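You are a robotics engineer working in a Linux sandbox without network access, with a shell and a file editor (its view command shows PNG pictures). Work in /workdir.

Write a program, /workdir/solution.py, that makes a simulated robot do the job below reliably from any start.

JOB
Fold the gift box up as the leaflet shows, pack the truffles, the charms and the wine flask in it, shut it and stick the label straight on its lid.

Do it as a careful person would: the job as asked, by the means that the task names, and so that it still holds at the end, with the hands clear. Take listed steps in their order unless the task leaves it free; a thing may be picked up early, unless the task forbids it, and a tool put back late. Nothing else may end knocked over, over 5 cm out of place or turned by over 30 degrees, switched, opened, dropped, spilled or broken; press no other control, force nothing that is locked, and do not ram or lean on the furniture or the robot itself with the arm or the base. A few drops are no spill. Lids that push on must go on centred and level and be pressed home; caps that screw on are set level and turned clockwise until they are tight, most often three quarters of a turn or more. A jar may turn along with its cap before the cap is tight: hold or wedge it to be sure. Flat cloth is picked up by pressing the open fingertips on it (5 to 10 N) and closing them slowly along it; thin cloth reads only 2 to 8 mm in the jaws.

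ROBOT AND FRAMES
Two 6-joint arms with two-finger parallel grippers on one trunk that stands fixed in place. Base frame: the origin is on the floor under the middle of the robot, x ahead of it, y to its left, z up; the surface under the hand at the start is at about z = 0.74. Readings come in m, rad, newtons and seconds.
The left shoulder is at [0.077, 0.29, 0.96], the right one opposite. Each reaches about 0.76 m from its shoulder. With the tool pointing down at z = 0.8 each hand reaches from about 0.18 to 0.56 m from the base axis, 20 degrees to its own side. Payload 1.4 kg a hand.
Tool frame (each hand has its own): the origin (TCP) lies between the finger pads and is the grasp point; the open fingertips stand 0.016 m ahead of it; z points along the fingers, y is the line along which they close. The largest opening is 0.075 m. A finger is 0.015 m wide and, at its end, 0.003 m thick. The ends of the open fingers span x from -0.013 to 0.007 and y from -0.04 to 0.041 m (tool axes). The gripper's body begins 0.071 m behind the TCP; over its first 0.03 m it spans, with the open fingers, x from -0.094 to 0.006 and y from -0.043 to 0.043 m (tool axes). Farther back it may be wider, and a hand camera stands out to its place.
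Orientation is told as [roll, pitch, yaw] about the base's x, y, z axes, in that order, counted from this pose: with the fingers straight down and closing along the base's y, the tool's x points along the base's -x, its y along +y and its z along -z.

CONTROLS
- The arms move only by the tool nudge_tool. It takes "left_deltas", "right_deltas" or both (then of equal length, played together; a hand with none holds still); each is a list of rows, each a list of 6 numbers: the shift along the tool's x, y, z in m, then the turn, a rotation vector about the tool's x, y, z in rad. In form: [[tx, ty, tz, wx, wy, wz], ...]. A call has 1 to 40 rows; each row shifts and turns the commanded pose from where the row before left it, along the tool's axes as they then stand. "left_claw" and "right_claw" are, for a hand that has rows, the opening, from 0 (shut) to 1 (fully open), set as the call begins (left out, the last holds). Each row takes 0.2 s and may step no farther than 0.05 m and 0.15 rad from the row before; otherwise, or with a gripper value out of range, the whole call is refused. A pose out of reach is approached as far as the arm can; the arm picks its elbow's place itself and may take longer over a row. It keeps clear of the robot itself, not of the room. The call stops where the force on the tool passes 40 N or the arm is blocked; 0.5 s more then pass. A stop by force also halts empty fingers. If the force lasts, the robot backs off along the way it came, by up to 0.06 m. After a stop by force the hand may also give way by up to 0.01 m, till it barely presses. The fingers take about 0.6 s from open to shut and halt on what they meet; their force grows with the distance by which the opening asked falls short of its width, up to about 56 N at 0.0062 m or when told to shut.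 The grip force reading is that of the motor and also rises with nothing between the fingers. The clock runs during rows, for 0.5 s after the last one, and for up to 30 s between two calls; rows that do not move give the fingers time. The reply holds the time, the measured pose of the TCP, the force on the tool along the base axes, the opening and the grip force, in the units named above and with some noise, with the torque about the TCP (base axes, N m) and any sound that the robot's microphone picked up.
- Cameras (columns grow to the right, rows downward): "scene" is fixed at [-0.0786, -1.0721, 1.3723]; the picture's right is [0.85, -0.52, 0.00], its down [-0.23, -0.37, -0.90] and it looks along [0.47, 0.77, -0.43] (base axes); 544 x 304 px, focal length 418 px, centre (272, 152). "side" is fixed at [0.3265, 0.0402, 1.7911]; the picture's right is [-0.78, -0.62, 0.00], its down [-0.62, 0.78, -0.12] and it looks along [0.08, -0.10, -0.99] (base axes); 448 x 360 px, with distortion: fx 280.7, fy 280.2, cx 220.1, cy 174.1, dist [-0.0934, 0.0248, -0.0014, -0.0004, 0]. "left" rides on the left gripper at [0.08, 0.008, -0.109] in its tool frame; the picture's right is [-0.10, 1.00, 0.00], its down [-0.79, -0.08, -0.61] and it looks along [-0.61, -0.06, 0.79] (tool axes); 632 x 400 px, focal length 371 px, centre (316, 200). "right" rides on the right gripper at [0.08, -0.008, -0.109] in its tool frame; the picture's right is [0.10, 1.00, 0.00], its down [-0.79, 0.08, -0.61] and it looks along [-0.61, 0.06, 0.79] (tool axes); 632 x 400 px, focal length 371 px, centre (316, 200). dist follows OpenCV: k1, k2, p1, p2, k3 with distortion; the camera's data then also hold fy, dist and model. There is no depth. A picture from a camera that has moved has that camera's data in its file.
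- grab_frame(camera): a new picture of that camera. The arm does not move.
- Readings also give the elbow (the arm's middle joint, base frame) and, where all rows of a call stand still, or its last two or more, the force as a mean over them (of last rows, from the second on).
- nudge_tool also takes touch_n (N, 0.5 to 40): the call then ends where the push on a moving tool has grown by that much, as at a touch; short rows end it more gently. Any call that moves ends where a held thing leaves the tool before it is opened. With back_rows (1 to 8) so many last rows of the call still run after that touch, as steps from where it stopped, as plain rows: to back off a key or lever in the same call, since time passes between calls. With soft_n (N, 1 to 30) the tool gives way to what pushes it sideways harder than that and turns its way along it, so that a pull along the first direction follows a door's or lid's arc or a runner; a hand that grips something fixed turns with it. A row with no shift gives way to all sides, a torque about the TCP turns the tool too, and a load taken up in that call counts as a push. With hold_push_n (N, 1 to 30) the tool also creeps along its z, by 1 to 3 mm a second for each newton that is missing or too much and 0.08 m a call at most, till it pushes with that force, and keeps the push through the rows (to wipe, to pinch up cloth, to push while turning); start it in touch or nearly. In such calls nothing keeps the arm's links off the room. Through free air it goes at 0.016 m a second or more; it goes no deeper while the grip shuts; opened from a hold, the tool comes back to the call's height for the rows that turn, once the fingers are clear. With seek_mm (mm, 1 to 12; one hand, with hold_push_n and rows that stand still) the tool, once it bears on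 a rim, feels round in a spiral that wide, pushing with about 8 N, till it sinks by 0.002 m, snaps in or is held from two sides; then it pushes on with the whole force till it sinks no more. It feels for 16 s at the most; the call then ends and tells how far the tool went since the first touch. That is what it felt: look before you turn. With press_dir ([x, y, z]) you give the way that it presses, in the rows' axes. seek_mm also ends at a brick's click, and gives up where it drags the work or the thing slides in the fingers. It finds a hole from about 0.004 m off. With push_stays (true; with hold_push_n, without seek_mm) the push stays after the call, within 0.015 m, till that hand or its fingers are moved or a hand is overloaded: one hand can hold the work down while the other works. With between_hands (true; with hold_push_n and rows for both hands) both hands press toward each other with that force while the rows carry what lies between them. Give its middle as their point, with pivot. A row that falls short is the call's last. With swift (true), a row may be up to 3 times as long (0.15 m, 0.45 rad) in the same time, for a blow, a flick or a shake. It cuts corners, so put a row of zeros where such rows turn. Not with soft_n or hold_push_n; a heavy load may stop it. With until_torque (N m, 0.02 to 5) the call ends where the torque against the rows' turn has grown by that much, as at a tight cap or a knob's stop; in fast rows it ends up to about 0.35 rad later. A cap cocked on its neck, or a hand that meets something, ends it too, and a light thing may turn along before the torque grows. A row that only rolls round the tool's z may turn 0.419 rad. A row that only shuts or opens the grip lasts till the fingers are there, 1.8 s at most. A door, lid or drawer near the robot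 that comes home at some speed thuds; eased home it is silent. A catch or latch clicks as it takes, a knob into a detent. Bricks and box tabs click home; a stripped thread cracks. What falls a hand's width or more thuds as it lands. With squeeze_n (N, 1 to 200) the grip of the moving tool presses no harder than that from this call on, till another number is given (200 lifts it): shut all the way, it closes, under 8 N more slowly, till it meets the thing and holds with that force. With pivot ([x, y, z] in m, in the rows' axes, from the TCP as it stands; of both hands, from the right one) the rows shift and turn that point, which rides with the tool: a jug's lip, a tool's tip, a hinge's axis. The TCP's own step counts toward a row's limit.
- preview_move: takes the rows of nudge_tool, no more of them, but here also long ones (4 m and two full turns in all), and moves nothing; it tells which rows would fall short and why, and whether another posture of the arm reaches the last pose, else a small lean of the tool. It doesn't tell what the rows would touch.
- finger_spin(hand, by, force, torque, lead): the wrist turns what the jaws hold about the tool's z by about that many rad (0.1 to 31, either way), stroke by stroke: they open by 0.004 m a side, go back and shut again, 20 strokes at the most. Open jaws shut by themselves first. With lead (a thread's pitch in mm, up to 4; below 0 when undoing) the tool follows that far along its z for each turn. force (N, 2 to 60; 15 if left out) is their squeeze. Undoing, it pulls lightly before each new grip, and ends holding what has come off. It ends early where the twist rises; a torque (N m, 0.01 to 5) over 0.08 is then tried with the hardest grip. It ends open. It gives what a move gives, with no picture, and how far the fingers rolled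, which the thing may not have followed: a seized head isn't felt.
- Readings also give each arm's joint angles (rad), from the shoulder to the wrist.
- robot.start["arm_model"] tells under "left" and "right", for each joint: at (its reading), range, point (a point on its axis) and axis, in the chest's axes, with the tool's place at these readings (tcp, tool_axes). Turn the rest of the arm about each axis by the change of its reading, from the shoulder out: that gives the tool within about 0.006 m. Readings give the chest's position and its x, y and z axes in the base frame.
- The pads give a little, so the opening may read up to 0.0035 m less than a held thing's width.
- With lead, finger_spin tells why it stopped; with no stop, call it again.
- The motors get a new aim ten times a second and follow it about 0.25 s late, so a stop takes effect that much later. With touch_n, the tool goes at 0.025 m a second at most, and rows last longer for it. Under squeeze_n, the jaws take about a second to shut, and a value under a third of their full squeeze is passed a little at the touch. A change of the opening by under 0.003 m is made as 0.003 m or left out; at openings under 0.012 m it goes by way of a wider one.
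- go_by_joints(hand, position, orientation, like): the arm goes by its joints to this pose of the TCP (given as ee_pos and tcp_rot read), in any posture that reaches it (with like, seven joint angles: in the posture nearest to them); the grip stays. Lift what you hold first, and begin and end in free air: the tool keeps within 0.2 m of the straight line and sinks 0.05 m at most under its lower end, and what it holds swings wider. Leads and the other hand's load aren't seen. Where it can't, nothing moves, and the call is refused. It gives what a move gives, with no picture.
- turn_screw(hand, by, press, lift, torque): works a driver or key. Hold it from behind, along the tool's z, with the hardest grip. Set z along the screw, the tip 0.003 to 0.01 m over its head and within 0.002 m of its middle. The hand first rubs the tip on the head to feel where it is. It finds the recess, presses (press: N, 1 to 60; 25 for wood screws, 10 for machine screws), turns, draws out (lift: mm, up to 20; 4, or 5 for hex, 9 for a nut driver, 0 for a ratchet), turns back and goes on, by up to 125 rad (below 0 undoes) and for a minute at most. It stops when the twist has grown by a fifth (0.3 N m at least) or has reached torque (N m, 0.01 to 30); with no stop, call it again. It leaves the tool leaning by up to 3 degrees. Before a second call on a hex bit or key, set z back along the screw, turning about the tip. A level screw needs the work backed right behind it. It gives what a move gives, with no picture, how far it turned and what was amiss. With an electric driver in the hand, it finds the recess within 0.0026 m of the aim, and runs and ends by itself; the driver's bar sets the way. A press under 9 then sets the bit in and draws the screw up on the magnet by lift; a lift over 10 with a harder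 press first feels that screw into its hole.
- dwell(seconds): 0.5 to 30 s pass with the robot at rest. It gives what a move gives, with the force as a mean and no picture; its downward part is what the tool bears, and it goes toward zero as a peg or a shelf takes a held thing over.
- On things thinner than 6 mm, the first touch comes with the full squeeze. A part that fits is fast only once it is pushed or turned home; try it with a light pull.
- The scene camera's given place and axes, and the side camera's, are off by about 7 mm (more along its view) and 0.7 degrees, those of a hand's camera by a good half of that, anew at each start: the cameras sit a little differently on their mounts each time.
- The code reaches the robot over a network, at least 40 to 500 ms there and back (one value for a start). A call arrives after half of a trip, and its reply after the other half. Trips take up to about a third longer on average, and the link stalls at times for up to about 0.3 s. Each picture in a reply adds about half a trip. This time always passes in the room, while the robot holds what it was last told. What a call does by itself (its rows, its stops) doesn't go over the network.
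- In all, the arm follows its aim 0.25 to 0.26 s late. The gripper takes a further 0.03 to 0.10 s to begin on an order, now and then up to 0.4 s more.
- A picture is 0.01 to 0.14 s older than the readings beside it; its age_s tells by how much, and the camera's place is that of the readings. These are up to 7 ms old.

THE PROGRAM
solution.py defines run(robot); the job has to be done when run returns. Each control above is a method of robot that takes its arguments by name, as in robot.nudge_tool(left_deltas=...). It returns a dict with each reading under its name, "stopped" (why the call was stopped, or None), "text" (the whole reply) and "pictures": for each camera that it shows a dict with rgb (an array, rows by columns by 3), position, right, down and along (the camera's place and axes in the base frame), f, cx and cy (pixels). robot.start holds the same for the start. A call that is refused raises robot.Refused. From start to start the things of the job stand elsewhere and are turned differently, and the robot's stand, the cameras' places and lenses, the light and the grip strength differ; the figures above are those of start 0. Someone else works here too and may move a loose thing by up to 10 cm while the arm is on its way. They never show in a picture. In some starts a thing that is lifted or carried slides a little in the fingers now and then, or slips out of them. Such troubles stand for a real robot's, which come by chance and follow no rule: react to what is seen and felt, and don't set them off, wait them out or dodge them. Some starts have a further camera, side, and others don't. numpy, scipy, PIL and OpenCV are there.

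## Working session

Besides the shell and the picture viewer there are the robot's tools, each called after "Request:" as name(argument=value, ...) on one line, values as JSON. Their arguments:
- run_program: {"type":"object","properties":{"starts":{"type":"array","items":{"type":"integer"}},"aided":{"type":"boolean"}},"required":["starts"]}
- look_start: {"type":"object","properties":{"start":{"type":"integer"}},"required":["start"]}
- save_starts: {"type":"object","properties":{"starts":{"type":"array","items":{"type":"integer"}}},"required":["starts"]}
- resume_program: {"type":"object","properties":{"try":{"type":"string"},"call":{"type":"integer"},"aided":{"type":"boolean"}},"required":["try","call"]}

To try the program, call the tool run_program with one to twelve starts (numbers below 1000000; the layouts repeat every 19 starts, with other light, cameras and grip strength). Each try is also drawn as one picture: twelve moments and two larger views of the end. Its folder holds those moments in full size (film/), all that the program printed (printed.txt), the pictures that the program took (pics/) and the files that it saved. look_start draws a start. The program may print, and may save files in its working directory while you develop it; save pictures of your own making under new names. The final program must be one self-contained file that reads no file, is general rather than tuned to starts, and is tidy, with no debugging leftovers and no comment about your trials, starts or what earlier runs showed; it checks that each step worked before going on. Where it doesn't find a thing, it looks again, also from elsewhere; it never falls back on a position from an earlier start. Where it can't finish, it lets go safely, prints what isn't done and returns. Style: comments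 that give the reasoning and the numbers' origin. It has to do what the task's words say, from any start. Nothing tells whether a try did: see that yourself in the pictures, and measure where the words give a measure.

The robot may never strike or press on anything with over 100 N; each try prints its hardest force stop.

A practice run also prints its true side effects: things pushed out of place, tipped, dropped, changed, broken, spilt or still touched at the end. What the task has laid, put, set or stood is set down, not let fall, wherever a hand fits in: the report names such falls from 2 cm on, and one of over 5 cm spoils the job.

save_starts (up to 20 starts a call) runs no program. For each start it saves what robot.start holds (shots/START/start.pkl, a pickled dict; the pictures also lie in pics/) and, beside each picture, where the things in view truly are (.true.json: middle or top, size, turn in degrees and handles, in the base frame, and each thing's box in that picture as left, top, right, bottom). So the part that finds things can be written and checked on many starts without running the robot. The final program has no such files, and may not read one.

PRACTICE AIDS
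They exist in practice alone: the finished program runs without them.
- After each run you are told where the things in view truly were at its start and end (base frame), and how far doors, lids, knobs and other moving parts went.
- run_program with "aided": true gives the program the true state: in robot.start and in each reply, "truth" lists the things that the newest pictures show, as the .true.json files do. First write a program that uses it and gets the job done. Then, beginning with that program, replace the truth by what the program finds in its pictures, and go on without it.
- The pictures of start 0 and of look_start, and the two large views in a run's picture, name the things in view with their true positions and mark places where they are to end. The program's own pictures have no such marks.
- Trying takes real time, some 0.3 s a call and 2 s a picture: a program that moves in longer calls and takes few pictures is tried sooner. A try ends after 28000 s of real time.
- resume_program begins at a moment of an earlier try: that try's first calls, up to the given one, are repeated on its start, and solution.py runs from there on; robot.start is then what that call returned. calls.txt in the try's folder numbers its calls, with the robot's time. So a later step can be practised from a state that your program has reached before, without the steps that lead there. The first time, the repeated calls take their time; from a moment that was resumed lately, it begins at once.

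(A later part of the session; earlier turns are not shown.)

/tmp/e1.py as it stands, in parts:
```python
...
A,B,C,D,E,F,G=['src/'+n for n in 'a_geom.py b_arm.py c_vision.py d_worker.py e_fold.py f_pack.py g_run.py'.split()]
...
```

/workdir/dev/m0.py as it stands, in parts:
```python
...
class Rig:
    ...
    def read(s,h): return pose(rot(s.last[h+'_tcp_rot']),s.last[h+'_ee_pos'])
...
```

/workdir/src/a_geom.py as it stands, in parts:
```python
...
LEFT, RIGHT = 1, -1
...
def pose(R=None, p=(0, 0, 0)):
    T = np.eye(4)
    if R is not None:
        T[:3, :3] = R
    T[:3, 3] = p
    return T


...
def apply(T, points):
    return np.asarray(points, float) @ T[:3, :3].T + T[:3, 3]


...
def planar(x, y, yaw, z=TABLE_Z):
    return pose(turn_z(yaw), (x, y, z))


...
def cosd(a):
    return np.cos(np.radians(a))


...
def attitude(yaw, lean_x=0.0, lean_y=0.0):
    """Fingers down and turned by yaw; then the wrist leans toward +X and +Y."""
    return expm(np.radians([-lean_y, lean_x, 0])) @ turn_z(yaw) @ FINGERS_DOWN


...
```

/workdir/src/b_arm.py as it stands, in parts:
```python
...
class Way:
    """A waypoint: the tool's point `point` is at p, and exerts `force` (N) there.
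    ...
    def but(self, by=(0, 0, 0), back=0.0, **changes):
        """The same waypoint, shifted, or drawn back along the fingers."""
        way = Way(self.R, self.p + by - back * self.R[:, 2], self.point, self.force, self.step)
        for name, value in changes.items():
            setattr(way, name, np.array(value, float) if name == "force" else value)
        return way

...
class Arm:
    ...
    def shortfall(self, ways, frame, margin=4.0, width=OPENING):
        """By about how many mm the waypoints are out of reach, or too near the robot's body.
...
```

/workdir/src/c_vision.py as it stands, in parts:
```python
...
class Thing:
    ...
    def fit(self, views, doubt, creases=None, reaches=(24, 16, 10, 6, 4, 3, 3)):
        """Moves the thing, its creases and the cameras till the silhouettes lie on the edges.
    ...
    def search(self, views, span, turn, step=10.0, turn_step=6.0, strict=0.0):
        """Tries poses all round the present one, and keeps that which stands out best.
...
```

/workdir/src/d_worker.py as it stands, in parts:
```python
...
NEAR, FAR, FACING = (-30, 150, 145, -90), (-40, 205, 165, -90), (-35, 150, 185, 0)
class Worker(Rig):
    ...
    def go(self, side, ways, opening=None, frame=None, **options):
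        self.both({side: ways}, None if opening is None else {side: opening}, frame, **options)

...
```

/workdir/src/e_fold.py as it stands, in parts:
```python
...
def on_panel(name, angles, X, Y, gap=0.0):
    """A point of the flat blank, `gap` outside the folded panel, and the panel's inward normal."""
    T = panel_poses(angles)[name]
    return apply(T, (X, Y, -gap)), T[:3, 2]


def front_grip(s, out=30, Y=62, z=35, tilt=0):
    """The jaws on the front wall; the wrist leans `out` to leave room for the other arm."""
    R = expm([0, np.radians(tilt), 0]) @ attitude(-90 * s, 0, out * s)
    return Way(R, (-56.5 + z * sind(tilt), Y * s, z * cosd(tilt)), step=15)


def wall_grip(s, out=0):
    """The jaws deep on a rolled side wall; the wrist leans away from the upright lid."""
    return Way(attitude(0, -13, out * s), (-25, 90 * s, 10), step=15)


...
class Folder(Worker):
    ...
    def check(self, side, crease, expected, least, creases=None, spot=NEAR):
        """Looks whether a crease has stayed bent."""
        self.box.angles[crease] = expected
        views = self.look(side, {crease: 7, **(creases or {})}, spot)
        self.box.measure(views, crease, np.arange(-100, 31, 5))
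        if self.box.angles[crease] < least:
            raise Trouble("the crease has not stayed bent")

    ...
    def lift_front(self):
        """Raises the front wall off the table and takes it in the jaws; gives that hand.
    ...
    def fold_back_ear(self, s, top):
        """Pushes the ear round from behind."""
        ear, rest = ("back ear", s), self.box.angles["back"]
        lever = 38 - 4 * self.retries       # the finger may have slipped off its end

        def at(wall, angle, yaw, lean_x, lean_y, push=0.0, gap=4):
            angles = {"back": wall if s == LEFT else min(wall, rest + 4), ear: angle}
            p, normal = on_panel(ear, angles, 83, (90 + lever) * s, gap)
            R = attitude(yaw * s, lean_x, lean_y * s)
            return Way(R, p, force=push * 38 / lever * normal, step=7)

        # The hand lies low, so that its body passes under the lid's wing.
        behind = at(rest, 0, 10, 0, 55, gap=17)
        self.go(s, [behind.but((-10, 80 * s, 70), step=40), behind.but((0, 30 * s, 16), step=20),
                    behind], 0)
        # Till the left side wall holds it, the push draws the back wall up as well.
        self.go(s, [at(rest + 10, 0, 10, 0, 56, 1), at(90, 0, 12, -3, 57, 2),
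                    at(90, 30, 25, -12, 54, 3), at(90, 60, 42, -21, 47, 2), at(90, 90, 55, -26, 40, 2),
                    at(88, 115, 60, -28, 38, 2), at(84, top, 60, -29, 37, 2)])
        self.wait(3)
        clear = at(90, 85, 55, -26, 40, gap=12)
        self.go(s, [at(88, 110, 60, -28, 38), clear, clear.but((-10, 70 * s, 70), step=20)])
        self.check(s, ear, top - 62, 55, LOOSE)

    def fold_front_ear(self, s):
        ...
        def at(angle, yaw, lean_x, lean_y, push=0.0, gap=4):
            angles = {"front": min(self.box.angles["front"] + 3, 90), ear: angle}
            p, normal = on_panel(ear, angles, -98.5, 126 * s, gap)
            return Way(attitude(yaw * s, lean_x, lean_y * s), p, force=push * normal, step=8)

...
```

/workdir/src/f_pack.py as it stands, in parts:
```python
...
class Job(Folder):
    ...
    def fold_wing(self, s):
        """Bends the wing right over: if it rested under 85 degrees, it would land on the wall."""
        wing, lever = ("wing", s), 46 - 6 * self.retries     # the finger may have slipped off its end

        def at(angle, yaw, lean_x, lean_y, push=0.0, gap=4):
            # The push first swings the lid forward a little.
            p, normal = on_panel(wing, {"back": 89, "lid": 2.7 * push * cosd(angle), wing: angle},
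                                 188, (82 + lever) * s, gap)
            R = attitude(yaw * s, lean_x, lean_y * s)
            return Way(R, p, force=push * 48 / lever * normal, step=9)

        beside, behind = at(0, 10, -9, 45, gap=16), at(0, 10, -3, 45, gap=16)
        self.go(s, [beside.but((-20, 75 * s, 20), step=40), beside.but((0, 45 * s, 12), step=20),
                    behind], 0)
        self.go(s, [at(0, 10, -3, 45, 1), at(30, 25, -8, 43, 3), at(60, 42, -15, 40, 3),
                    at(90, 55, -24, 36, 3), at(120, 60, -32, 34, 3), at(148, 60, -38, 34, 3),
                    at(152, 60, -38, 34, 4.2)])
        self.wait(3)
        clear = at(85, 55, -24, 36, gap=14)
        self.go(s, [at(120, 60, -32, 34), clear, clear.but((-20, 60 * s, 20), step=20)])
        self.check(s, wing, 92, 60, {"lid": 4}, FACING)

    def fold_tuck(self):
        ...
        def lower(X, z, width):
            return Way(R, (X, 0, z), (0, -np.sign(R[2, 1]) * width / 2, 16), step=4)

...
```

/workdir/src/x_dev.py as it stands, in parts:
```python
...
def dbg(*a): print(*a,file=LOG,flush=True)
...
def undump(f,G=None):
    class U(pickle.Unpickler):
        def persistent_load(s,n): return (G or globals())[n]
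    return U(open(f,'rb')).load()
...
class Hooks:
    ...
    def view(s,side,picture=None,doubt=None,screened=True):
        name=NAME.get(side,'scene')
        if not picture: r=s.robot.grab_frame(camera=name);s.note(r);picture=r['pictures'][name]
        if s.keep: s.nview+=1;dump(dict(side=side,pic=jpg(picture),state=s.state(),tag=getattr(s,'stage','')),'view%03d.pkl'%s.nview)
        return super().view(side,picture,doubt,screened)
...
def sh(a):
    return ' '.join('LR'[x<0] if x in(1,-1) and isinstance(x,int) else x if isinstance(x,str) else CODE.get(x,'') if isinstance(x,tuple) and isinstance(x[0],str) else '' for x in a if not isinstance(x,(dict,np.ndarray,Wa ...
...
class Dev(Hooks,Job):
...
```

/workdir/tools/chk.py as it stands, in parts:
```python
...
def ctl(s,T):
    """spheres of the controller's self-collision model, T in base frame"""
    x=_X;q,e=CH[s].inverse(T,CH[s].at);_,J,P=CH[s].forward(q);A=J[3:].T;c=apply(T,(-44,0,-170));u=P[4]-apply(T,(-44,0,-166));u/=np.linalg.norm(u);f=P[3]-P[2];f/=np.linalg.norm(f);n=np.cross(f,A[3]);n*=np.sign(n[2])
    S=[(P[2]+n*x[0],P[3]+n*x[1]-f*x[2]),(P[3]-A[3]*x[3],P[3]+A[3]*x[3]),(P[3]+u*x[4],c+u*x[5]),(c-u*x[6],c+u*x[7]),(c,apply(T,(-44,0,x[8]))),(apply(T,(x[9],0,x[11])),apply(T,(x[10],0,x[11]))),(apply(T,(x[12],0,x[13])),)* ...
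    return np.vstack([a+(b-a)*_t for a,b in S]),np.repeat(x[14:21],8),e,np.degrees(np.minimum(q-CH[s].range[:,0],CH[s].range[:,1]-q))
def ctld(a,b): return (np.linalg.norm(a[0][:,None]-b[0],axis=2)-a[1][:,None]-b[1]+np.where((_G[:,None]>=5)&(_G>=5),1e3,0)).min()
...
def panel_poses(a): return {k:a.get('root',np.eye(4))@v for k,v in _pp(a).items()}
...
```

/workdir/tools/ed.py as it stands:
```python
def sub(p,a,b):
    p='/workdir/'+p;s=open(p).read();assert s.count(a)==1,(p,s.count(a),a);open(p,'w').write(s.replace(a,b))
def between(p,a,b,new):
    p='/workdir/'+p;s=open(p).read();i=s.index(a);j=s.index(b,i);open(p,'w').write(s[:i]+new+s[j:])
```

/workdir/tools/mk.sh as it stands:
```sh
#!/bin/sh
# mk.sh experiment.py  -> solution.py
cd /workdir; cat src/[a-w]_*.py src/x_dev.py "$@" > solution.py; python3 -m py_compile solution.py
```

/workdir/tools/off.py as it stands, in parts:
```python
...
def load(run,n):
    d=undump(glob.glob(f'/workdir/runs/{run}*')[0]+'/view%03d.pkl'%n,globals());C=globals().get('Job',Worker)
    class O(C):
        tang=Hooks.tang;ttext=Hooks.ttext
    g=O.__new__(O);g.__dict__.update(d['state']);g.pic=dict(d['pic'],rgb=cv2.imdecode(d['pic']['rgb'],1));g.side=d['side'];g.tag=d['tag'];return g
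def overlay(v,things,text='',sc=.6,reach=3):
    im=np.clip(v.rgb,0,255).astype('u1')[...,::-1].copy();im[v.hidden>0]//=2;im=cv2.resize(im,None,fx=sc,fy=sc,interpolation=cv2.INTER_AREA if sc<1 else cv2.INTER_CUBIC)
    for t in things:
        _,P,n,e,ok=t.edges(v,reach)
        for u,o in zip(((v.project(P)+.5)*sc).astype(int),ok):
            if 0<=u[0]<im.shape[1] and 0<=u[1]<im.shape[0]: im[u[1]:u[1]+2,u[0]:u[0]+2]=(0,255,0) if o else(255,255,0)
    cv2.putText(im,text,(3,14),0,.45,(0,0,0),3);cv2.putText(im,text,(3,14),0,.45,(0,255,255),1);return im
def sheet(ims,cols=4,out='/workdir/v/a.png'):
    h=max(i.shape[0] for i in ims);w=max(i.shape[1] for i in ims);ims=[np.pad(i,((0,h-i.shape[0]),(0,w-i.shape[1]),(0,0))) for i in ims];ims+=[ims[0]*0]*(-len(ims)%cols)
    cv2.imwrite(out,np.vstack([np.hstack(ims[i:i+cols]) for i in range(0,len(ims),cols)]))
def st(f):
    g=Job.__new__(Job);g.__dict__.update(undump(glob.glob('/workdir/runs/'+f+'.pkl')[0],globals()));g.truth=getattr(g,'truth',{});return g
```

```bash
cd /workdir; grep -a "cal t\|look" runs/131_start242/dbg.txt | awk 'NR==1||NR%4==0' | cut -c1-130 | head -9; PYTHONPATH=tools python3 - <<'EOF'
from off import *
ims=[]
for n in (75,77,78,79,81,82):
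    g=load('131_start242',n);v=g.view(g.side,g.pic);g.box.fit([v],(8,3));ims.append(overlay(v,[g.box],'v%d'%n,.7))
sheet(ims,3)
EOF
```

```text
62 cal t box e(4.8 -10.7 y0.2) [  2.3   2.8  -1.5   9.4 -20.0  -0.5] [ -6.0   0.3   0.2 -21.6 -11.0   0.5] w1.8
    look L v24 q0.99  e(3.3 -12.5 y0.9)  sh [ 0.3 -0.9  1.0]
    look L v32 q0.95  e(3.9 -13.6 y0.4)  sh [-4.7  1.7 -0.6]
    look R v40 q0.96  e(3.5 -11.7 y0.2) lfe-5 lbe+6 sh [-0.3  1.3 -0.7]
    look R v48 q0.95  e(3.5 -7.1 y0.9) F-3 li-10 lt+10 rfe-3 sh [-3.5 -2.2 -0.2]
    look L v66 q1.00  e(3.5 -11.6 y0.7) li+3 lt-3 rt-3 ri+4 sh [-3.0  2.5  0.5]
    look L v79 q0.97  e(4.0 -9.9 y0.8) li+3 lt-3 rt-3 ri+4 L+14 sh [-3.3  3.4 -0.4]
    look L v87 q0.96  e(3.6 -10.7 y0.2) li+3 rt-3 ri+4 B-3 L+4 sh [-2.4  4.6  1.2]Traceback (most recent call last):
  File "<stdin>", line 1, in <module>
  File "/workdir/tools/off.py", line 4, in <module>
    exec(''.join(open(f).read() for f in sorted(glob.glob('/workdir/src/[a-x]_*.py'))));os.chdir('/workdir')
    ~~~~^^^^^^^^^^^^^^^^^^^^^^^^^^^^^^^^^^^^^^^^^^^^^^^^^^^^^^^^^^^^^^^^^^^^^^^^^^^^^^^
  File "<string>", line 21, in <module>
ModuleNotFoundError: No module named 'cv2'
```

View /workdir/v/a.png

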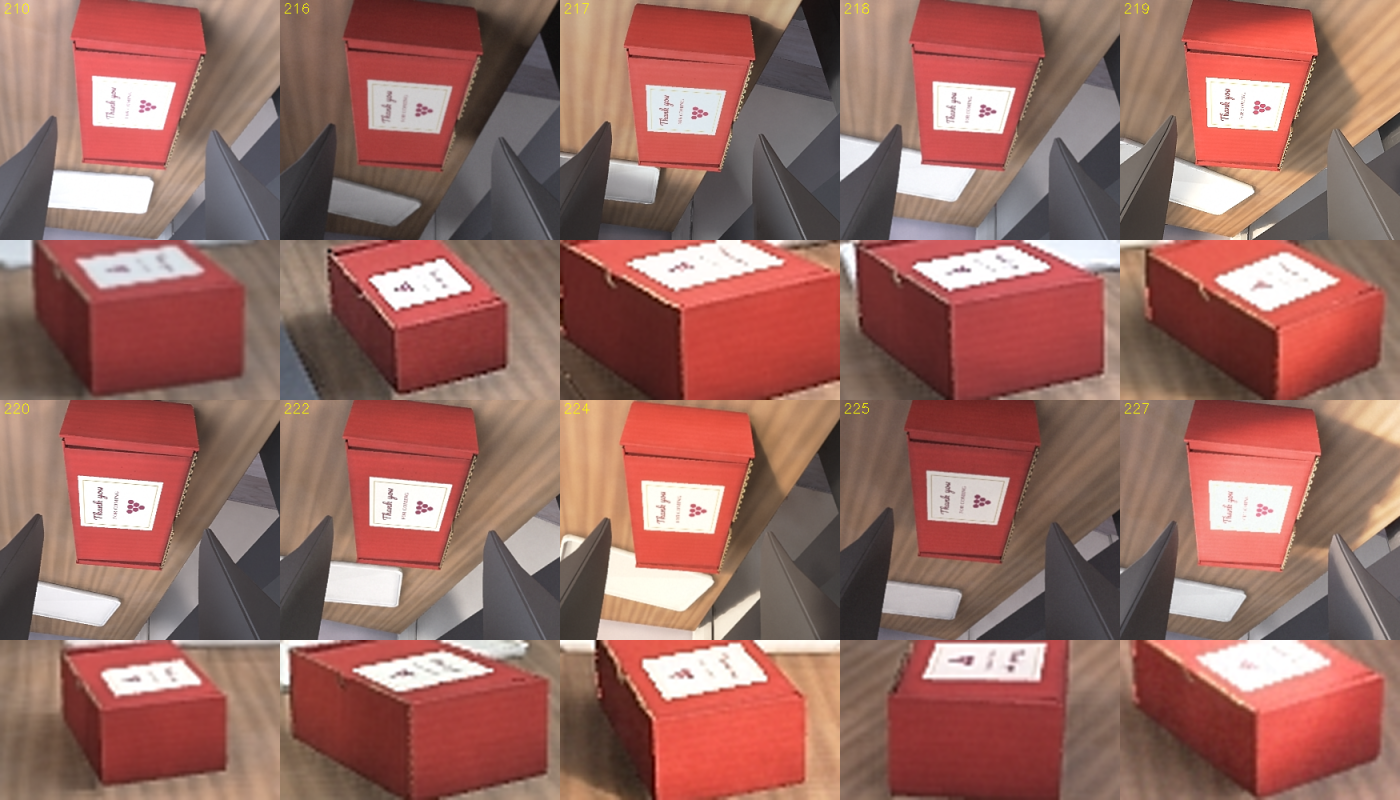

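```bash
cd /workdir; cat > tools/py <<'EOF'
#!/bin/sh
cd /workdir; PYTHONPATH=/workdir/tools:$PYTHONPATH exec python3 "$@"
EOF
chmod +x tools/py; tools/py - <<'EOF'
from off import *
ims=[]
for n in (75,77,78,79,81,82):
    g=load('131_start242',n);v=g.view(g.side,g.pic);g.box.fit([v],(8,3));ims.append(overlay(v,[g.box],'v%d'%n,.7))
sheet(ims,3)
EOF
```

```text
(no output)
```

View /workdir/v/a.png

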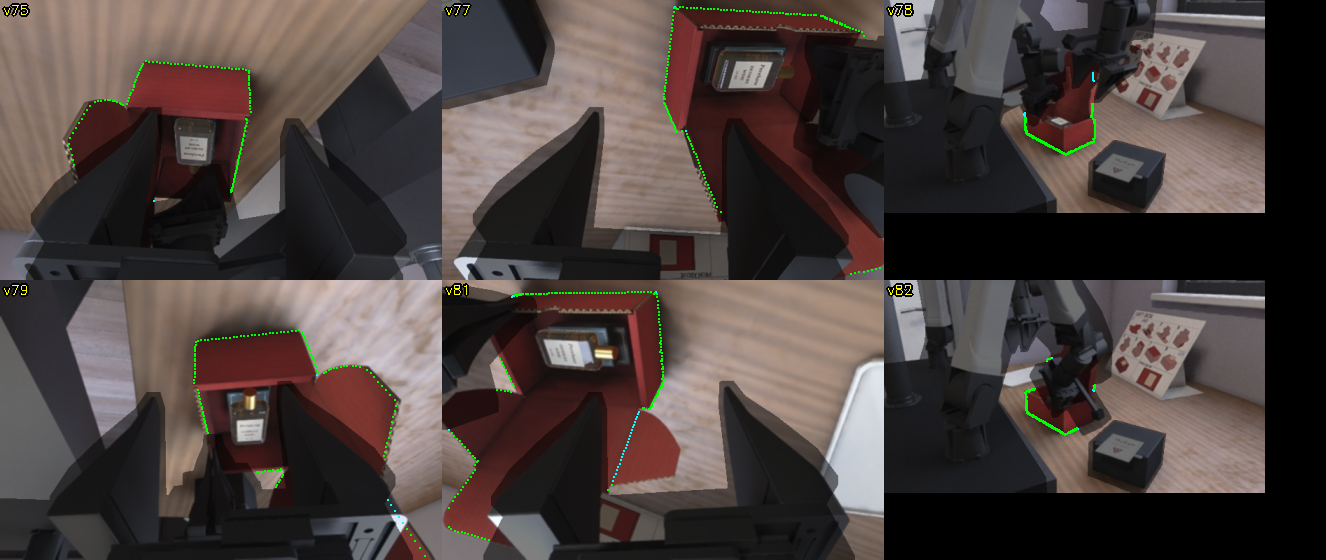

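```bash
cd /workdir; tools/py - <<'EOF'
from off import *
import re
for d in sorted(glob.glob('runs/128_*')+glob.glob('runs/131_*')+glob.glob('runs/124_*')):
    L=open(d+'/dbg.txt',errors='ignore').read().split('\n');o=[]
    for i,l in enumerate(L):
        m=re.search(r'fold_wing (.)',l)
        if not m: continue
        s=1 if m[1]=='L' else -1;n=int(re.search(r'v(\d+)',L[i-1] if 'look' in L[i-1] else L[i-2])[1])
        try: a=undump(d+'/view%03d.pkl'%(n+2),globals())['state']['box'].angles
        except Exception: continue
        t=re.search(m[1].lower()+r'w.(-?\d+)',l);tl=re.search(r' L[=~](-?\d+)',l)
        o.append('%s %.0f/%s lid %.0f/%s'%(m[1],a[('wing',s)],t and t[1],a.get('lid',0),tl and tl[1]))
    print(d[5:],*o,sep=' | ')
EOF
```

```text
124_start169 | R 97/93 lid -3/-6 | L 96/92 lid -12/-6
124_start172 | R 102/94 lid -3/-6 | L 97/93 lid -12/-5
124_start174
124_start178 | R 72/96 lid -3/-6 | L 97/92 lid -12/-6
124_start179 | R 103/98 lid 1/-2 | L 93/90 lid -12/None
124_start181 | R 102/94 lid -4/-6 | L 92/90 lid -12/-6
124_start183
124_start185
128_start190 | R 102/93 lid -4/-6 | L 92/91 lid -12/-6
128_start192 | R 98/94 lid -3/-6 | L 93/88 lid -12/None
128_start193 | R 97/94 lid -2/-6 | L 98/92 lid -12/None
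128_start194 | R 98/94 lid -2/-5 | L 95/92 lid -12/None
128_start195 | R 97/93 lid -3/-7 | L 97/94 lid -12/None
128_start196 | R 92/87 lid -4/-6 | L 94/90 lid -12/-6
128_start202 | R 92/91 lid -3/-6 | L 93/94 lid -12/-6
128_start204 | R 97/92 lid -2/-6 | L 92/91 lid -12/None
131_start228 | R 97/92 lid -3/-6 | L 97/92 lid -12/-6
131_start230 | R 67/95 lid -2/-6 | L 92/88 lid -12/None
131_start231 | R 97/94 lid -3/-6 | L 97/92 lid -12/None
131_start232
131_start233
131_start234 | R 97/90 lid -3/-6 | L 93/91 lid -12/-6
131_start239 | R 97/94 lid -6/-6 | L 97/92 lid -12/-6
131_start240 | R 97/91 lid -3/-6 | L 99/91 lid -12/None
131_start242 | R 61/62 lid -10/-27 | L -2/None lid -13/-12 | L -1/-2 lid -11/-12 | L -3/-5 lid -9/-12
131_start245 | R 107/90 lid -2/-6 | L 92/90 lid -12/None
```

```bash
cd /workdir; cat dev/k3.py; cat > dev/m1.py <<'EOF'

def run(robot):
    g=robot.g=Dev(robot,'131_start242/c297',297);g.watch=g.split=('fold_wing',);g.snap=True
    try: g.fold_wing(RIGHT)
    except Trouble as t: print(t)
EOF
tools/mk.sh dev/m1.py; cat tools/chk.py | head -30
```

```text
def run(robot):
    g=robot.g=Dev(robot,'124_start185/c61',61);g.keep=False
    g.watch=('flip',);g.split=('flip',)
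    op=g.play
    def play(paths,*a,**k):
        r=op(paths,*a,**k)
        return r
    ov=Dev.view
    Dev.view=lambda s,side,*a,**k: ov(s,None if not a and not k and s.snap else side,*a,**k)
    g.snap=True
    g.check=lambda *a,**k:0
    g.flip()
import sys,pickle;sys.path.insert(0,'/workdir/src')
from a_geom import *
from scipy.spatial import ConvexHull,cKDTree
np.set_printoptions(precision=1,floatmode='fixed',suppress=True,linewidth=170)
_m=pickle.load(open('/workdir/v/state7.pkl','rb'))['model'];CH={s:Chain(_m[NAME[s]],pose(None,(0,0,960))) for s in(1,-1)}
def hullpts(V,step=4):
    V=np.array(V,float);H=ConvexHull(V);o=[]
    for t in V[H.simplices]:
        n=int(max(np.linalg.norm(t-np.roll(t,1,0),axis=1))/step)+1
        o+=[t[0]+(t[1]-t[0])*i/n+(t[2]-t[0])*j/n for i in range(n+1) for j in range(n+1-i)]
    o=np.array(o);return o[np.unique((o/step*1.5).round(),axis=0,return_index=True)[1]]
def boxp(x,y,z): return [(a,b,c) for a in x for b in y for c in z]
SEC=[(16,-6,3),(0,-19,6),(-10,-28,11),(-21,-37,17),(-41,-63,25),(-54,-92,25)]
FING=np.vstack([hullpts([(x,y,z) for z,xs,t in SEC[i:i+2] for x in(xs,5.5) for y in(0,t if x>0 or z>-5 else t*.6)],2.5) for i in range(5)])
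BODY=np.vstack([hullpts(boxp((-92,6),(-50,50),(-55,-80)),5),hullpts(boxp((-94,6),(-43,43),(-71,-101)),5),
  hullpts([(-44+30*cosd(a),30*sind(a),z) for a in range(0,360,30) for z in(-80,-200)],6),hullpts(boxp((64,96),(-24,24),(-93,-127)),5),hullpts(boxp((0,70),(-15,15),(-105,-125)),6)])
def handpts(w): return np.vstack([FING+[0,w/2,0],(FING+[0,w/2,0])*[1,-1,1],BODY])
def armpts(s,T,B):
    q,e=CH[s].inverse(B@T,CH[s].at);P=apply(inv(B),CH[s].forward(q)[2]);return q,e,np.vstack([np.linspace(P[2],P[3],14),np.linspace(P[3],apply(T,(-44,0,-170)),5)])
def bulge(s,T,B,q):
    _,J,P=CH[s].forward(q);u=J[3:,4];c=apply(B@T,(-44,0,-186));u=u*np.sign(u@(P[4]-c)) if np.linalg.norm(P[4]-c)>25 else u;a=J[3:,3];b=np.cross(u,a)
    return apply(inv(B),[c+u*l+31*(a*cosd(t)+b*sind(t)) for l in range(0,80,13) for t in range(0,360,20)])
_t=np.linspace(0,1,8)[:,None];_G=np.arange(56)//8;_X=[60,0,-18,10,33,63,7,56,-104,-42,-42,-52,92,-126,45,42,35,34,20,69,9]
def ctl(s,T):
    """spheres of the controller's self-collision model, T in base frame"""
    x=_X;q,e=CH[s].inverse(T,CH[s].at);_,J,P=CH[s].forward(q);A=J[3:].T;c=apply(T,(-44,0,-170));u=P[4]-apply(T,(-44,0,-166));u/=np.linalg.norm(u);f=P[3]-P[2];f/=np.linalg.norm(f);n=np.cross(f,A[3]);n*=np.sign(n[2])
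    S=[(P[2]+n*x[0],P[3]+n*x[1]-f*x[2]),(P[3]-A[3]*x[3],P[3]+A[3]*x[3]),(P[3]+u*x[4],c+u*x[5]),(c-u*x[6],c+u*x[7]),(c,apply(T,(-44,0,x[8]))),(apply(T,(x[9],0,x[11])),apply(T,(x[10],0,x[11]))),(apply(T,(x[12],0,x[13])),)*2]
    return np.vstack([a+(b-a)*_t for a,b in S]),np.repeat(x[14:21],8),e,np.degrees(np.minimum(q-CH[s].range[:,0],CH[s].range[:,1]-q))
def ctld(a,b): return (np.linalg.norm(a[0][:,None]-b[0],axis=2)-a[1][:,None]-b[1]+np.where((_G[:,None]>=5)&(_G>=5),1e3,0)).min()
def shelf(W): return np.hypot(np.maximum(W[:,0]-120,0),np.maximum(W[:,2]-870,0)).min()-48
```

Request:
resume_program(try="131_start242", call=297, aided=true)

```text
start 242: the program ran to its end; ended at 721 s after 31 calls; force stops 2, the hardest at 41 N; side effects: gift box left side is still touched; gift box left inner is still touched; picture: runs/132_start242/film.png
truly, at the start (base frame, m): gift box middle [0.362, 0.0, 0.741], turned -74.0 degrees; truffles middle [0.394, 0.405, 0.753], turned -72.0 degrees; gift box inside top [0.366, 0.001, 0.743], turned -74.0 degrees; charms middle [0.313, 0.379, 0.753], turned -72.0 degrees; wine flask middle [0.475, 0.43, 0.755], turned 18.0 degrees; label middle [0.341, -0.348, 0.815], turned -60.0 degrees; gift box front wall middle [0.274, -0.024, 0.741], turned to 0.0 degrees (shut 90.0, open 0.0); gift box left inner wall middle [0.307, 0.199, 0.741], turned to 0.0 degrees (shut 90.0, open 0.0); gift box left wall top middle [0.317, 0.162, 0.741], turned to 0.0 degrees (shut 90.0, open 0.0); gift box right front ear middle [0.306, -0.135, 0.741], turned to -0.0 degrees (shut 90.0, open 0.0); gift box left front ear middle [0.244, 0.087, 0.741], turned to -0.0 degrees (shut 90.0, open 0.0); gift box left outer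 wall middle [0.327, 0.125, 0.741], turned to -0.0 degrees (shut 90.0, open 0.0); gift box left back ear middle [0.418, 0.135, 0.741], turned to 0.0 degrees (shut 90.0, open 0.0); gift box right outer wall middle [0.397, -0.124, 0.741], turned to -0.0 degrees (shut 90.0, open 0.0); gift tray middle [0.394, 0.405, 0.746], turned -72.0 degrees; gift box right wall top middle [0.407, -0.161, 0.741], turned to 0.0 degrees (shut 90.0, open 0.0)
truly, at the end (base frame, m): gift box middle [0.351, -0.022, 0.741], turned -75.0 degrees; truffles middle [0.353, -0.017, 0.751], turned -75.0 degrees; gift box inside top [0.355, -0.021, 0.743], turned -75.0 degrees; charms middle [0.349, -0.022, 0.768], turned -75.0 degrees; wine flask middle [0.349, -0.021, 0.786], turned 14.0 degrees; label middle [0.341, -0.348, 0.815], turned -60.0 degrees; gift box left front ear middle [0.298, 0.057, 0.776], turned to 89.8 degrees (shut 90.0, open 0.0); gift box left outer wall middle [0.327, 0.068, 0.777], turned to 90.3 degrees (shut 90.0, open 0.0); gift box left inner wall middle [0.329, 0.062, 0.777], turned to 86.9 degrees (shut 90.0, open 0.0); gift box left wall top middle [0.328, 0.064, 0.812], turned to 93.5 degrees (shut 90.0, open 0.0); gift box left back ear middle [0.359, 0.073, 0.776], turned to 89.8 degrees (shut 90.0, open 0.0); gift box front wall middle [0.296, -0.037, 0.777], turned to 89.5 degrees (shut 90.0, open 0.0); gift box right lid wing middle [0.405, -0.092, 0.868], turned to 92.2 degrees (shut 90.0, open 0.0); gift box left lid wing middle [0.381, 0.098, 0.867], turned to 0.4 degrees (shut 90.0, open 0.0); gift box back wall middle [0.406, -0.007, 0.777], turned to 88.9 degrees (shut 90.0, open 0.0); gift box right wall top middle [0.374, -0.109, 0.812], turned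 to 93.2 degrees (shut 90.0, open 0.0)
truly, parts that move: gift box front wall turns from 90 (shut) to 0 (open) degrees: 0 at the start, -54.7 to 146.1 on the way, 89.5 at the end; gift box left inner wall turns from 90 (shut) to 0 (open) degrees: 0 at the start, 0 to 110.9 on the way, 86.9 at the end; gift box left wall top turns from 90 (shut) to 0 (open) degrees: 0 at the start, 0 to 94.3 on the way, 93.5 at the end; gift box right front ear turns from 90 (shut) to 0 (open) degrees: -0 at the start, -21.7 to 144 on the way, 89.5 at the end; gift box left front ear turns from 90 (shut) to 0 (open) degrees: -0 at the start, -21.7 to 143.1 on the way, 89.8 at the end; gift box left outer wall turns from 90 (shut) to 0 (open) degrees: -0 at the start, -1 to 90.4 on the way, 90.3 at the end; gift box left back ear turns from 90 (shut) to 0 (open) degrees: 0 at the start, 0 to 133 on the way, 89.8 at the end; gift box right outer wall turns from 90 (shut) to 0 (open) degrees: -0 at the start, -4.3 to 90.4 on the way, 89.6 at the end
```

```bash
cd /workdir; sed 's/l[bfiot]e\?[=~][0-9]* //g; s/r[bfiot]e\?[=~][0-9]* //g' runs/132_start242/dbg.txt | cut -c1-170
```

```text
      c299 R [  56 -203  152]>[  59 -204  153] F[ 2 -1  1] w0 v77 | B~89 F~89 box(352 -22 y15 t0)
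      c301 R [  76 -173  144]>[  78 -174  145] F[ 0 -1  1] w0 v78 | B~89 F~89 box(352 -22 y15 t0)
      c303 R [  76 -128  132]>[  79 -130  133] F[ 4 -1  0] w0 v79 | B~89 F~89 box(352 -22 y15 t0)
      c305 R [  61 -128  133]>[  65 -130  131] F[ 0  0 -1] w0 v80 | B~89 F~89 rw~5 box(351 -22 y15 t0)
      c307 R [  33 -124  130]>[  29 -122  128] F[ 1 -1 -1] w0 v81 | B~89 F~89 rw~39 box(351 -22 y15 t0)
      c309 R [  17 -109  130]>[  17 -107  132] F[ 4 -2  0] w0 v82 | B~89 F~89 rw~65 box(351 -22 y15 t0)
      c311 R [ 13 -87 133]>[ 14 -82 136] F[ 4 -2 -1] w0 v83 | B~89 F~89 rw~98 box(351 -22 y15 t0)
      c313 R [ 21 -63 136]>[ 25 -62 139] F[ 1 -1 -1] w0 v84 | B~89 F~89 L~-2 rw~124 box(351 -22 y15 t0)
      c315 R [ 38 -46 136]>[ 44 -47 138] F[-2 -2  1] w0 v85 | B~89 F~89 L~-6 rw~148 box(351 -22 y15 t0)
      c317 R [ 44 -44 136]>[ 52 -46 140] F[-5 -2  1] w0 v86 | B~89 F~89 L~-6 rw~159 box(351 -22 y15 t0)
      c320 R [ 16 -63 133]>[ 19 -64 133] F[ 2  0 -1] w0 v87 | B~89 F~89 L~-2 rw~120 box(351 -22 y15 t0)
      c322 R [  14 -101  133]>[  18 -102  134] F[-2  0  0] w0 v88 | B~89 F~89 L~-2 rw~92 box(351 -22 y15 t0)
      c324 R [  -6 -161  153]>[  -3 -163  152] F[ 1  1 -2] w0 v89 | B~89 F~89 L~-2 rw~92 box(351 -22 y15 t0)
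      c326 R [ -35 -150  185]>[ -31 -151  185] F[-1  0  0] w75 v90 | B~89 F~90 L~-2 rw~92 box(351 -22 y15 t0)
    settle off 3.7
    look R v91 q0.98  e(4.3 -9.7 y0.7) li+3 lt-4 rt-3 ri+4 sh [ 0.9  1.5 -2.4]
719 c297 fold_wing R | B~89 F~90 L~-2 rw~92 box(351 -22 y15 t0)
```

```bash
cd /workdir; sed -i "s/g.watch=g.split=('fold_wing',);g.snap=True/g.watch=('fold_wing',)/" dev/m1.py; tools/mk.sh dev/m1.py; cat > tools/l.sh <<'EOF'
#!/bin/sh
for d in /workdir/runs/$1_*; do sed 's/ l[bfiot]e\?[=~+-][0-9]*//g; s/ r[bfiot]e\?[=~+-][0-9]*//g; s/(the readings are.*//' $d/dbg.txt | cut -c1-${2:-150}; done
EOF
sed -n 296,304p runs/131_start242/calls.txt; ls runs/131_start242/film
```

```text
296 685.1 s grab_frame
297 685.4 s grab_frame
298 691.0 s nudge_tool
299 695.6 s nudge_tool
300 699.4 s dwell
301 702.8 s nudge_tool
302 706.9 s nudge_tool
303 707.2 s grab_frame
304 707.6 s grab_frame
00_0s.png
01_53s.png
02_89s.png
03_160s.png
04_236s.png
05_328s.png
06_453s.png
07_532s.png
08_603s.png
09_708s.png
10_778s.png
11_814s.png
```

Request:
resume_program(try="131_start242", call=297, aided=true)

```text
start 242: the program ran to its end; ended at 708 s after 7 calls; force stops 0; side effects: gift box left side is still touched; gift box left inner is still touched; picture: runs/133_start242/film.png
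truly, at the start (base frame, m): gift box middle [0.362, 0.0, 0.741], turned -74.0 degrees; truffles middle [0.394, 0.405, 0.753], turned -72.0 degrees; gift box inside top [0.366, 0.001, 0.743], turned -74.0 degrees; charms middle [0.313, 0.379, 0.753], turned -72.0 degrees; wine flask middle [0.475, 0.43, 0.755], turned 18.0 degrees; label middle [0.341, -0.348, 0.815], turned -60.0 degrees; gift box front wall middle [0.274, -0.024, 0.741], turned to 0.0 degrees (shut 90.0, open 0.0); gift box left inner wall middle [0.307, 0.199, 0.741], turned to 0.0 degrees (shut 90.0, open 0.0); gift box left wall top middle [0.317, 0.162, 0.741], turned to 0.0 degrees (shut 90.0, open 0.0); gift box right front ear middle [0.306, -0.135, 0.741], turned to -0.0 degrees (shut 90.0, open 0.0); gift box left front ear middle [0.244, 0.087, 0.741], turned to -0.0 degrees (shut 90.0, open 0.0); gift box left outer wall middle [0.327, 0.125, 0.741], turned to -0.0 degrees (shut 90.0, open 0.0); gift box left back ear middle [0.418, 0.135, 0.741], turned to 0.0 degrees (shut 90.0, open 0.0); gift box right outer wall middle [0.397, -0.124, 0.741], turned to -0.0 degrees (shut 90.0, open 0.0); gift tray middle [0.394, 0.405, 0.746], turned -72.0 degrees; gift box right wall top middle [0.407, -0.161, 0.741], turned to 0.0 degrees (shut 90.0, open 0.0)
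truly, at the end (base frame, m): gift box middle [0.351, -0.022, 0.741], turned -75.0 degrees; truffles middle [0.353, -0.017, 0.751], turned -75.0 degrees; charms middle [0.349, -0.022, 0.768], turned -75.0 degrees; wine flask middle [0.349, -0.021, 0.786], turned 14.0 degrees; label middle [0.341, -0.348, 0.815], turned -60.0 degrees; gift box left front ear middle [0.298, 0.057, 0.776], turned to 89.8 degrees (shut 90.0, open 0.0); gift box left outer wall middle [0.327, 0.068, 0.777], turned to 90.3 degrees (shut 90.0, open 0.0); gift box left inner wall middle [0.329, 0.062, 0.777], turned to 87.0 degrees (shut 90.0, open 0.0); gift box left wall top middle [0.328, 0.064, 0.812], turned to 93.4 degrees (shut 90.0, open 0.0); gift box left back ear middle [0.359, 0.073, 0.776], turned to 89.8 degrees (shut 90.0, open 0.0); gift box front wall middle [0.296, -0.037, 0.777], turned to 89.4 degrees (shut 90.0, open 0.0); gift box right lid wing middle [0.426, -0.112, 0.867], turned to 20.1 degrees (shut 90.0, open 0.0); gift box left lid wing middle [0.38, 0.098, 0.867], turned to 0.4 degrees (shut 90.0, open 0.0); gift box back wall middle [0.406, -0.007, 0.777], turned to 89.6 degrees (shut 90.0, open 0.0); gift box right wall top middle [0.374, -0.109, 0.812], turned to 93.2 degrees (shut 90.0, open 0.0); gift box lid middle [0.408, -0.007, 0.867], turned to -1.1 degrees (shut 90.0, open 0.0)
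truly, parts that move: gift box front wall turns from 90 (shut) to 0 (open) degrees: 0 at the start, 0 to 89.4 on the way, 89.4 at the end; gift box left inner wall turns from 90 (shut) to 0 (open) degrees: 0 at the start, 0 to 87.1 on the way, 87 at the end; gift box left wall top turns from 90 (shut) to 0 (open) degrees: 0 at the start, 0 to 93.4 on the way, 93.4 at the end; gift box right front ear turns from 90 (shut) to 0 (open) degrees: -0 at the start, -0 to -0 on the way, -0 at the end; gift box left front ear turns from 90 (shut) to 0 (open) degrees: -0 at the start, -0 to 89.8 on the way, 89.8 at the end; gift box left outer wall turns from 90 (shut) to 0 (open) degrees: -0 at the start, -0 to 90.3 on the way, 90.3 at the end; gift box left back ear turns from 90 (shut) to 0 (open) degrees: 0 at the start, 0 to 89.8 on the way, 89.8 at the end; gift box right outer wall turns from 90 (shut) to 0 (open) degrees: -0 at the start, -0 to 89.6 on the way, 89.6 at the end
the crease has not stayed bent
```

```bash
cd /workdir; tools/l.sh 133
```

```text
      c298 R [  76 -128  132]>[  79 -129  133] F[ 5 -1  0] w0 | B=89 F=89 box(351 -22 y15 t0)
      c299 R [ 44 -44 136]>[ 58 -48 143] F[-2 -2  2] w0 | B=90 F=89 L=-5 rw=21 box(351 -22 y15 t0)
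      c301 R [  -6 -161  153]>[  -3 -162  152] F[ 0  0 -1] w0 | B=90 F=89 L~-4 rw=20 box(351 -22 y15 t0)
      c302 R [ -35 -150  185]>[ -32 -150  184] F[0 0 0] w75 | B=90 F=89 rw=20 box(351 -22 y15 t0)
    settle off 3.0
    look R v77 q0.86  e(4.1 -9.6 y0.7) rw+72 sh [ 0.4  2.1 -1.0]
707 c297 fold_wing R TROUBLE the crease has not stayed bent | B~90 F~89 rw~20 box(351 -22 y15 t0)
```

```bash
cd /workdir; tools/py - <<'EOF'
from off import *
import importlib.util
src=open('tools/chk.py').read();G={};exec(src,G);ctl,ctld=G['ctl'],G['ctld']
g=st('131_start242/c297')
ang={'front':89,'back':89,'lid':0}
def cardpts(lid):
    P=panel_poses({**ang,'lid':lid,('wing',1):90,('wing',-1):90});return np.vstack([apply(P[n],g.box.rim[n][:,0]) for n in('lid','tuck',('wing',1),('wing',-1))])
for X,Y,Z,lean,lx in ((-35,150,185,14,0),(-35,115,185,0,0),(-45,115,190,0,0),(-45,120,190,-5,0),(-35,125,185,-8,0),(-45,135,185,-12,0)):
    o=[]
    for s in (1,-1):
        w=Way(attitude(0,lx,lean*s),(X,Y*s,Z));cam=apply(w.pose(),g.arm[s].mount[:3,3]);amb=np.degrees(np.arctan2(57-cam[0],cam[1]*s-82))
        hold=front_grip(RIGHT,42,46,48) if s==1 else wall_grip(LEFT).but((0,0,16))
        c=[];sh=[]
        for pl in((314,3,5),(335,0,8),(350,-22,15),(388,19,18),(347,42,17),(364,8,21),(333,-24,6)):
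            B=planar(*pl);c.append(ctld(ctl(s,B@w.pose()),ctl(-s,B@hold.pose())));sh.append(g.arm[s].shortfall([w],B))
        H=apply(w.pose(),G['handpts'](75));d=min(np.linalg.norm(H[:,None]-cardpts(l)[::2],axis=2).min() for l in(0,8))
        o.append('amb %.0f arm %.0f short %.0f card %.0f'%(amb,min(c),max(sh),d))
    print(X,Y,Z,lean,*o,sep=' | ')
EOF
```

```text
-35 | 150 | 185 | 14 | amb 58 arm 170 short 0 card 46 | amb 59 arm 99 short 3 card 47
-35 | 115 | 185 | 0 | amb 76 arm 119 short 0 card 5 | amb 77 arm 49 short 15 card 5
-45 | 115 | 190 | 0 | amb 77 arm 119 short 0 card 14 | amb 77 arm 50 short 12 card 13
-45 | 120 | 190 | -5 | amb 79 arm 118 short 0 card 9 | amb 79 arm 49 short 17 card 9
-35 | 125 | 185 | -8 | amb 79 arm 120 short 0 card 0 | amb 79 arm 49 short 23 card 2
-45 | 135 | 185 | -12 | amb 79 arm 124 short 0 card 5 | amb 79 arm 54 short 19 card 3
```

```bash
cd /workdir; tools/py - <<'EOF'
from ed import *
E,F='src/e_fold.py','src/f_pack.py'
sub(F,'''        wing, lever = ("wing", s), 46 - 6 * self.retries     # the finger may have slipped off its end
''','''        wing, lid = ("wing", s), self.box.angles["lid"]
        lever = 46 - 3 * self.retries       # of 61; nearer in, the lid's crease would give first
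''')
sub(F,'''            p, normal = on_panel(wing, {"back": 89, "lid": 2.7 * push * cosd(angle), wing: angle},
                                 188, (82 + lever) * s, gap)
            R = attitude(yaw * s, lean_x, lean_y * s)
            return Way(R, p, force=push * 48 / lever * normal, step=9)
''','''            angles = {"back": 89, "lid": lid + 2.7 * push * cosd(angle), wing: angle}
            p, normal = on_panel(wing, angles, 188, (82 + lever) * s, gap)
            R = attitude(yaw * s, lean_x, lean_y * s)
            # Slowly, or the wrist's lag would swing the fingertip off the wing's end.
            return Way(R, p, force=push * 48 / lever * normal, step=3)
''')
sub(F,'''                    behind], 0)
        self.go(s, [at(0, 10, -3, 45, 1), at(30''','''                    behind.but(step=9, rest=3)], 0)
        self.go(s, [at(0, 10, -3, 45, 1), at(30''')
sub(F,'''        clear = at(85, 55, -24, 36, gap=14)
        self.go(s, [at(120, 60, -32, 34), clear, clear.but((-20, 60 * s, 20), step=20)])
        self.check(s, wing, 92, 60, {"lid": 4}, FACING)
''','''        clear = at(85, 55, -24, 36, gap=14).but(step=6)
        self.go(s, [at(120, 60, -32, 34).but(step=6), clear, clear.but((-20, 60 * s, 20), step=20)])
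        # Past 60 degrees it stands red before red, and may be seen as less bent than it is.
        self.check(s, wing, 92, 76 - 8 * self.retries, {"lid": 4}, FACING)
''')
sub(E,'''force=push * 38 / lever * normal, step=7)''','''force=push * 38 / lever * normal, step=5)''')
sub(E,'''p, force=push * normal, step=8)''','''p, force=push * normal, step=5)''')
EOF
cat > dev/m1.py <<'EOF'

def run(robot):
    g=robot.g=Dev(robot,'131_start232/c33',33);g.watch=('lift_front',);g.keep=False
    try: g.lift_front()
    except Trouble as t: print(t)
EOF
tools/mk.sh dev/m1.py
```

```text
(no output)
```

Request:
resume_program(try="131_start232", call=33, aided=true)

```text
start 232: the program ran to its end; ended at 107 s after 22 calls; force stops 1, the hardest at 40 N; side effects: gift box is still touched; picture: runs/134_start232/film.png
truly, at the start (base frame, m): gift box middle [0.351, -0.128, 0.741], turned -65.0 degrees; truffles middle [0.426, 0.174, 0.753], turned -98.0 degrees; gift box inside top [0.355, -0.126, 0.743], turned -65.0 degrees; charms middle [0.342, 0.186, 0.753], turned -98.0 degrees; wine flask middle [0.51, 0.162, 0.755], turned -8.0 degrees; label middle [0.375, -0.527, 0.815], turned -105.0 degrees; gift box front wall middle [0.268, -0.167, 0.741], turned to 0.0 degrees (shut 90.0, open 0.0); gift box left inner wall middle [0.263, 0.059, 0.741], turned to 0.0 degrees (shut 90.0, open 0.0); gift box left wall top middle [0.28, 0.024, 0.741], turned to 0.0 degrees (shut 90.0, open 0.0); gift box right front ear middle [0.318, -0.271, 0.741], turned to -0.0 degrees (shut 90.0, open 0.0); gift box left back ear middle [0.384, 0.015, 0.741], turned to 0.0 degrees (shut 90.0, open 0.0); gift box left outer wall middle [0.296, -0.011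, 0.741], turned to -0.0 degrees (shut 90.0, open 0.0); gift box left front ear middle [0.22, -0.062, 0.741], turned to -0.0 degrees (shut 90.0, open 0.0); gift tray middle [0.426, 0.174, 0.746], turned -98.0 degrees; gift box right outer wall middle [0.406, -0.245, 0.741], turned to -0.0 degrees (shut 90.0, open 0.0); gift box left lid wing middle [0.47, 0.048, 0.741], turned to 0.0 degrees (shut 90.0, open 0.0)
truly, at the end (base frame, m): gift box middle [0.361, -0.131, 0.741], turned -62.0 degrees; truffles middle [0.427, 0.177, 0.753], turned -97.0 degrees; gift box inside top [0.365, -0.129, 0.743], turned -62.0 degrees; charms middle [0.343, 0.188, 0.753], turned -97.0 degrees; wine flask middle [0.511, 0.166, 0.755], turned -7.0 degrees; label middle [0.375, -0.527, 0.815], turned -105.0 degrees; gift box front wall middle [0.281, -0.174, 0.747], turned to 8.2 degrees (shut 90.0, open 0.0); gift box right front ear middle [0.335, -0.275, 0.746], turned to 0.3 degrees (shut 90.0, open 0.0); gift box back wall middle [0.443, -0.088, 0.741], turned to 0.0 degrees (shut 90.0, open 0.0); gift box right outer wall middle [0.422, -0.245, 0.742], turned to 0.0 degrees (shut 90.0, open 0.0); gift box left outer wall middle [0.301, -0.017, 0.742], turned to 0.0 degrees (shut 90.0, open 0.0); gift box right back ear middle [0.495, -0.19, 0.742], turned to 0.0 degrees (shut 90.0, open 0.0); gift box left back ear middle [0.388, 0.013, 0.742], turned to 0.0 degrees (shut 90.0, open 0.0); gift box left front ear middle [0.228, -0.071, 0.746], turned to 0.0 degrees (shut 90.0, open 0.0); gift box right wall top middle [0.44, -0.279, 0.742], turned to 0.0 degrees (shut 90.0, open 0.0); gift box left wall top middle [0.283, 0.017, 0.742], turned to -0.0 degrees (shut 90.0,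 open 0.0)
truly, parts that move: gift box front wall turns from 90 (shut) to 0 (open) degrees: 0 at the start, 0 to 29.2 on the way, 8.2 at the end; gift box left inner wall turns from 90 (shut) to 0 (open) degrees: 0 at the start, 0 to 0 on the way, -0 at the end; gift box left wall top turns from 90 (shut) to 0 (open) degrees: 0 at the start, 0 to 0 on the way, -0 at the end; gift box right front ear turns from 90 (shut) to 0 (open) degrees: -0 at the start, -0 to 0.3 on the way, 0.3 at the end; gift box left back ear turns from 90 (shut) to 0 (open) degrees: 0 at the start, 0 to 0 on the way, 0 at the end; gift box left outer wall turns from 90 (shut) to 0 (open) degrees: -0 at the start, -0 to -0 on the way, 0 at the end; gift box left front ear turns from 90 (shut) to 0 (open) degrees: -0 at the start, -0 to -0 on the way, 0 at the end; gift box right outer wall turns from 90 (shut) to 0 (open) degrees: -0 at the start, -0 to -0 on the way, 0 at the end
stopped in row 4 (right hand): the force on the tool passed its limit at 40 N (the readings are from after the stop); the commanded pose is now the measured one
```

```bash
cd /workdir; tools/l.sh 134 170 | sed 's/  */ /g' | tail -22
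```

```text
 c34 L [155 421 170]>[155 423 170] F[0 1 0] w75 | box(351 -128 y25 t0)
 c35 R [ -35 -150 110]>[ -36 -150 111] F[-1 -1 0] w75 | box(351 -128 y25 t0)
 look R v18 q1.00 e(-0.5 0.8 y0.5) sh [-0.4 -0.8 0.9]
85 c37 make_room R | b=30 box(361 -131 y28 t0)
 c43 L [141 428 170]>[139 428 168] F[4 1 0] w0 | box(361 -131 y28 t0)
 c44 R [ -35 -150 110]>[ -36 -150 111] F[-2 1 0] w75 | box(361 -131 y28 t0)
 look R v18 q1.00 e(0.1 0.7 y0.1) sh [-0.4 0.0 1.1]
91 c46 make_room R | box(361 -131 y28 t0)
 c47 L [ -3 -12 20]>[ -5 -11 20] F[-3 3 1] w0 R [-136 -48 20]>[-136 -46 19] F[-1 -2 1] w40 | box(361 -131 y28 t0)
 c48 L [ -3 -12 2]>[-4 -7 0] F[-1 4 17] w0 | box(361 -131 y28 t0)
 c49 L [ -3 -12 2]>[-6 -1 -7] F[ 1 3 26] w0 R [-135 -48 15]>[-135 -47 14] F[ 0 -1 0] w40 | box(361 -131 y28 t0)
 c50 R [-135 -48 0]>[-137 -44 0] F[-3 0 10] w40 | box(361 -131 y28 t0)
 c51 R [-125 -48 0]>[-123 -45 0] F[-3 0 5] w40 | box(361 -131 y28 t0)
 c52 R [-128 -48 0]>[-120 -45 0] F[-6 -3 0] w41 L [ -3 -12 2]>[-9 0 -9] F[ 4 6 25] w0 | box(361 -131 y28 t0)
 c53 R [-120 -48 32]>[-112 -47 36] F[-10 -4 -2] w41 | F=29 box(361 -131 y28 t0)
 c54 R [-134 -48 4]>[-135 -47 4] F[0 0 2] w40 L [ -3 -12 2]>[-5 -3 -4] F[ 0 3 22] w0 | F=8 box(361 -131 y28 t0)
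 !! stopped in row 4 (right hand): the force on the tool passed its limit at 40 N 
 c55 R [-121 -45 5]>[-121 -45 5] F[0 0 2] w40 | F=8 box(361 -131 y28 t0)
107 c33 lift_front TROUBLE stopped in row 4 (right hand): the force on the tool passed its limit at 40 N 
```

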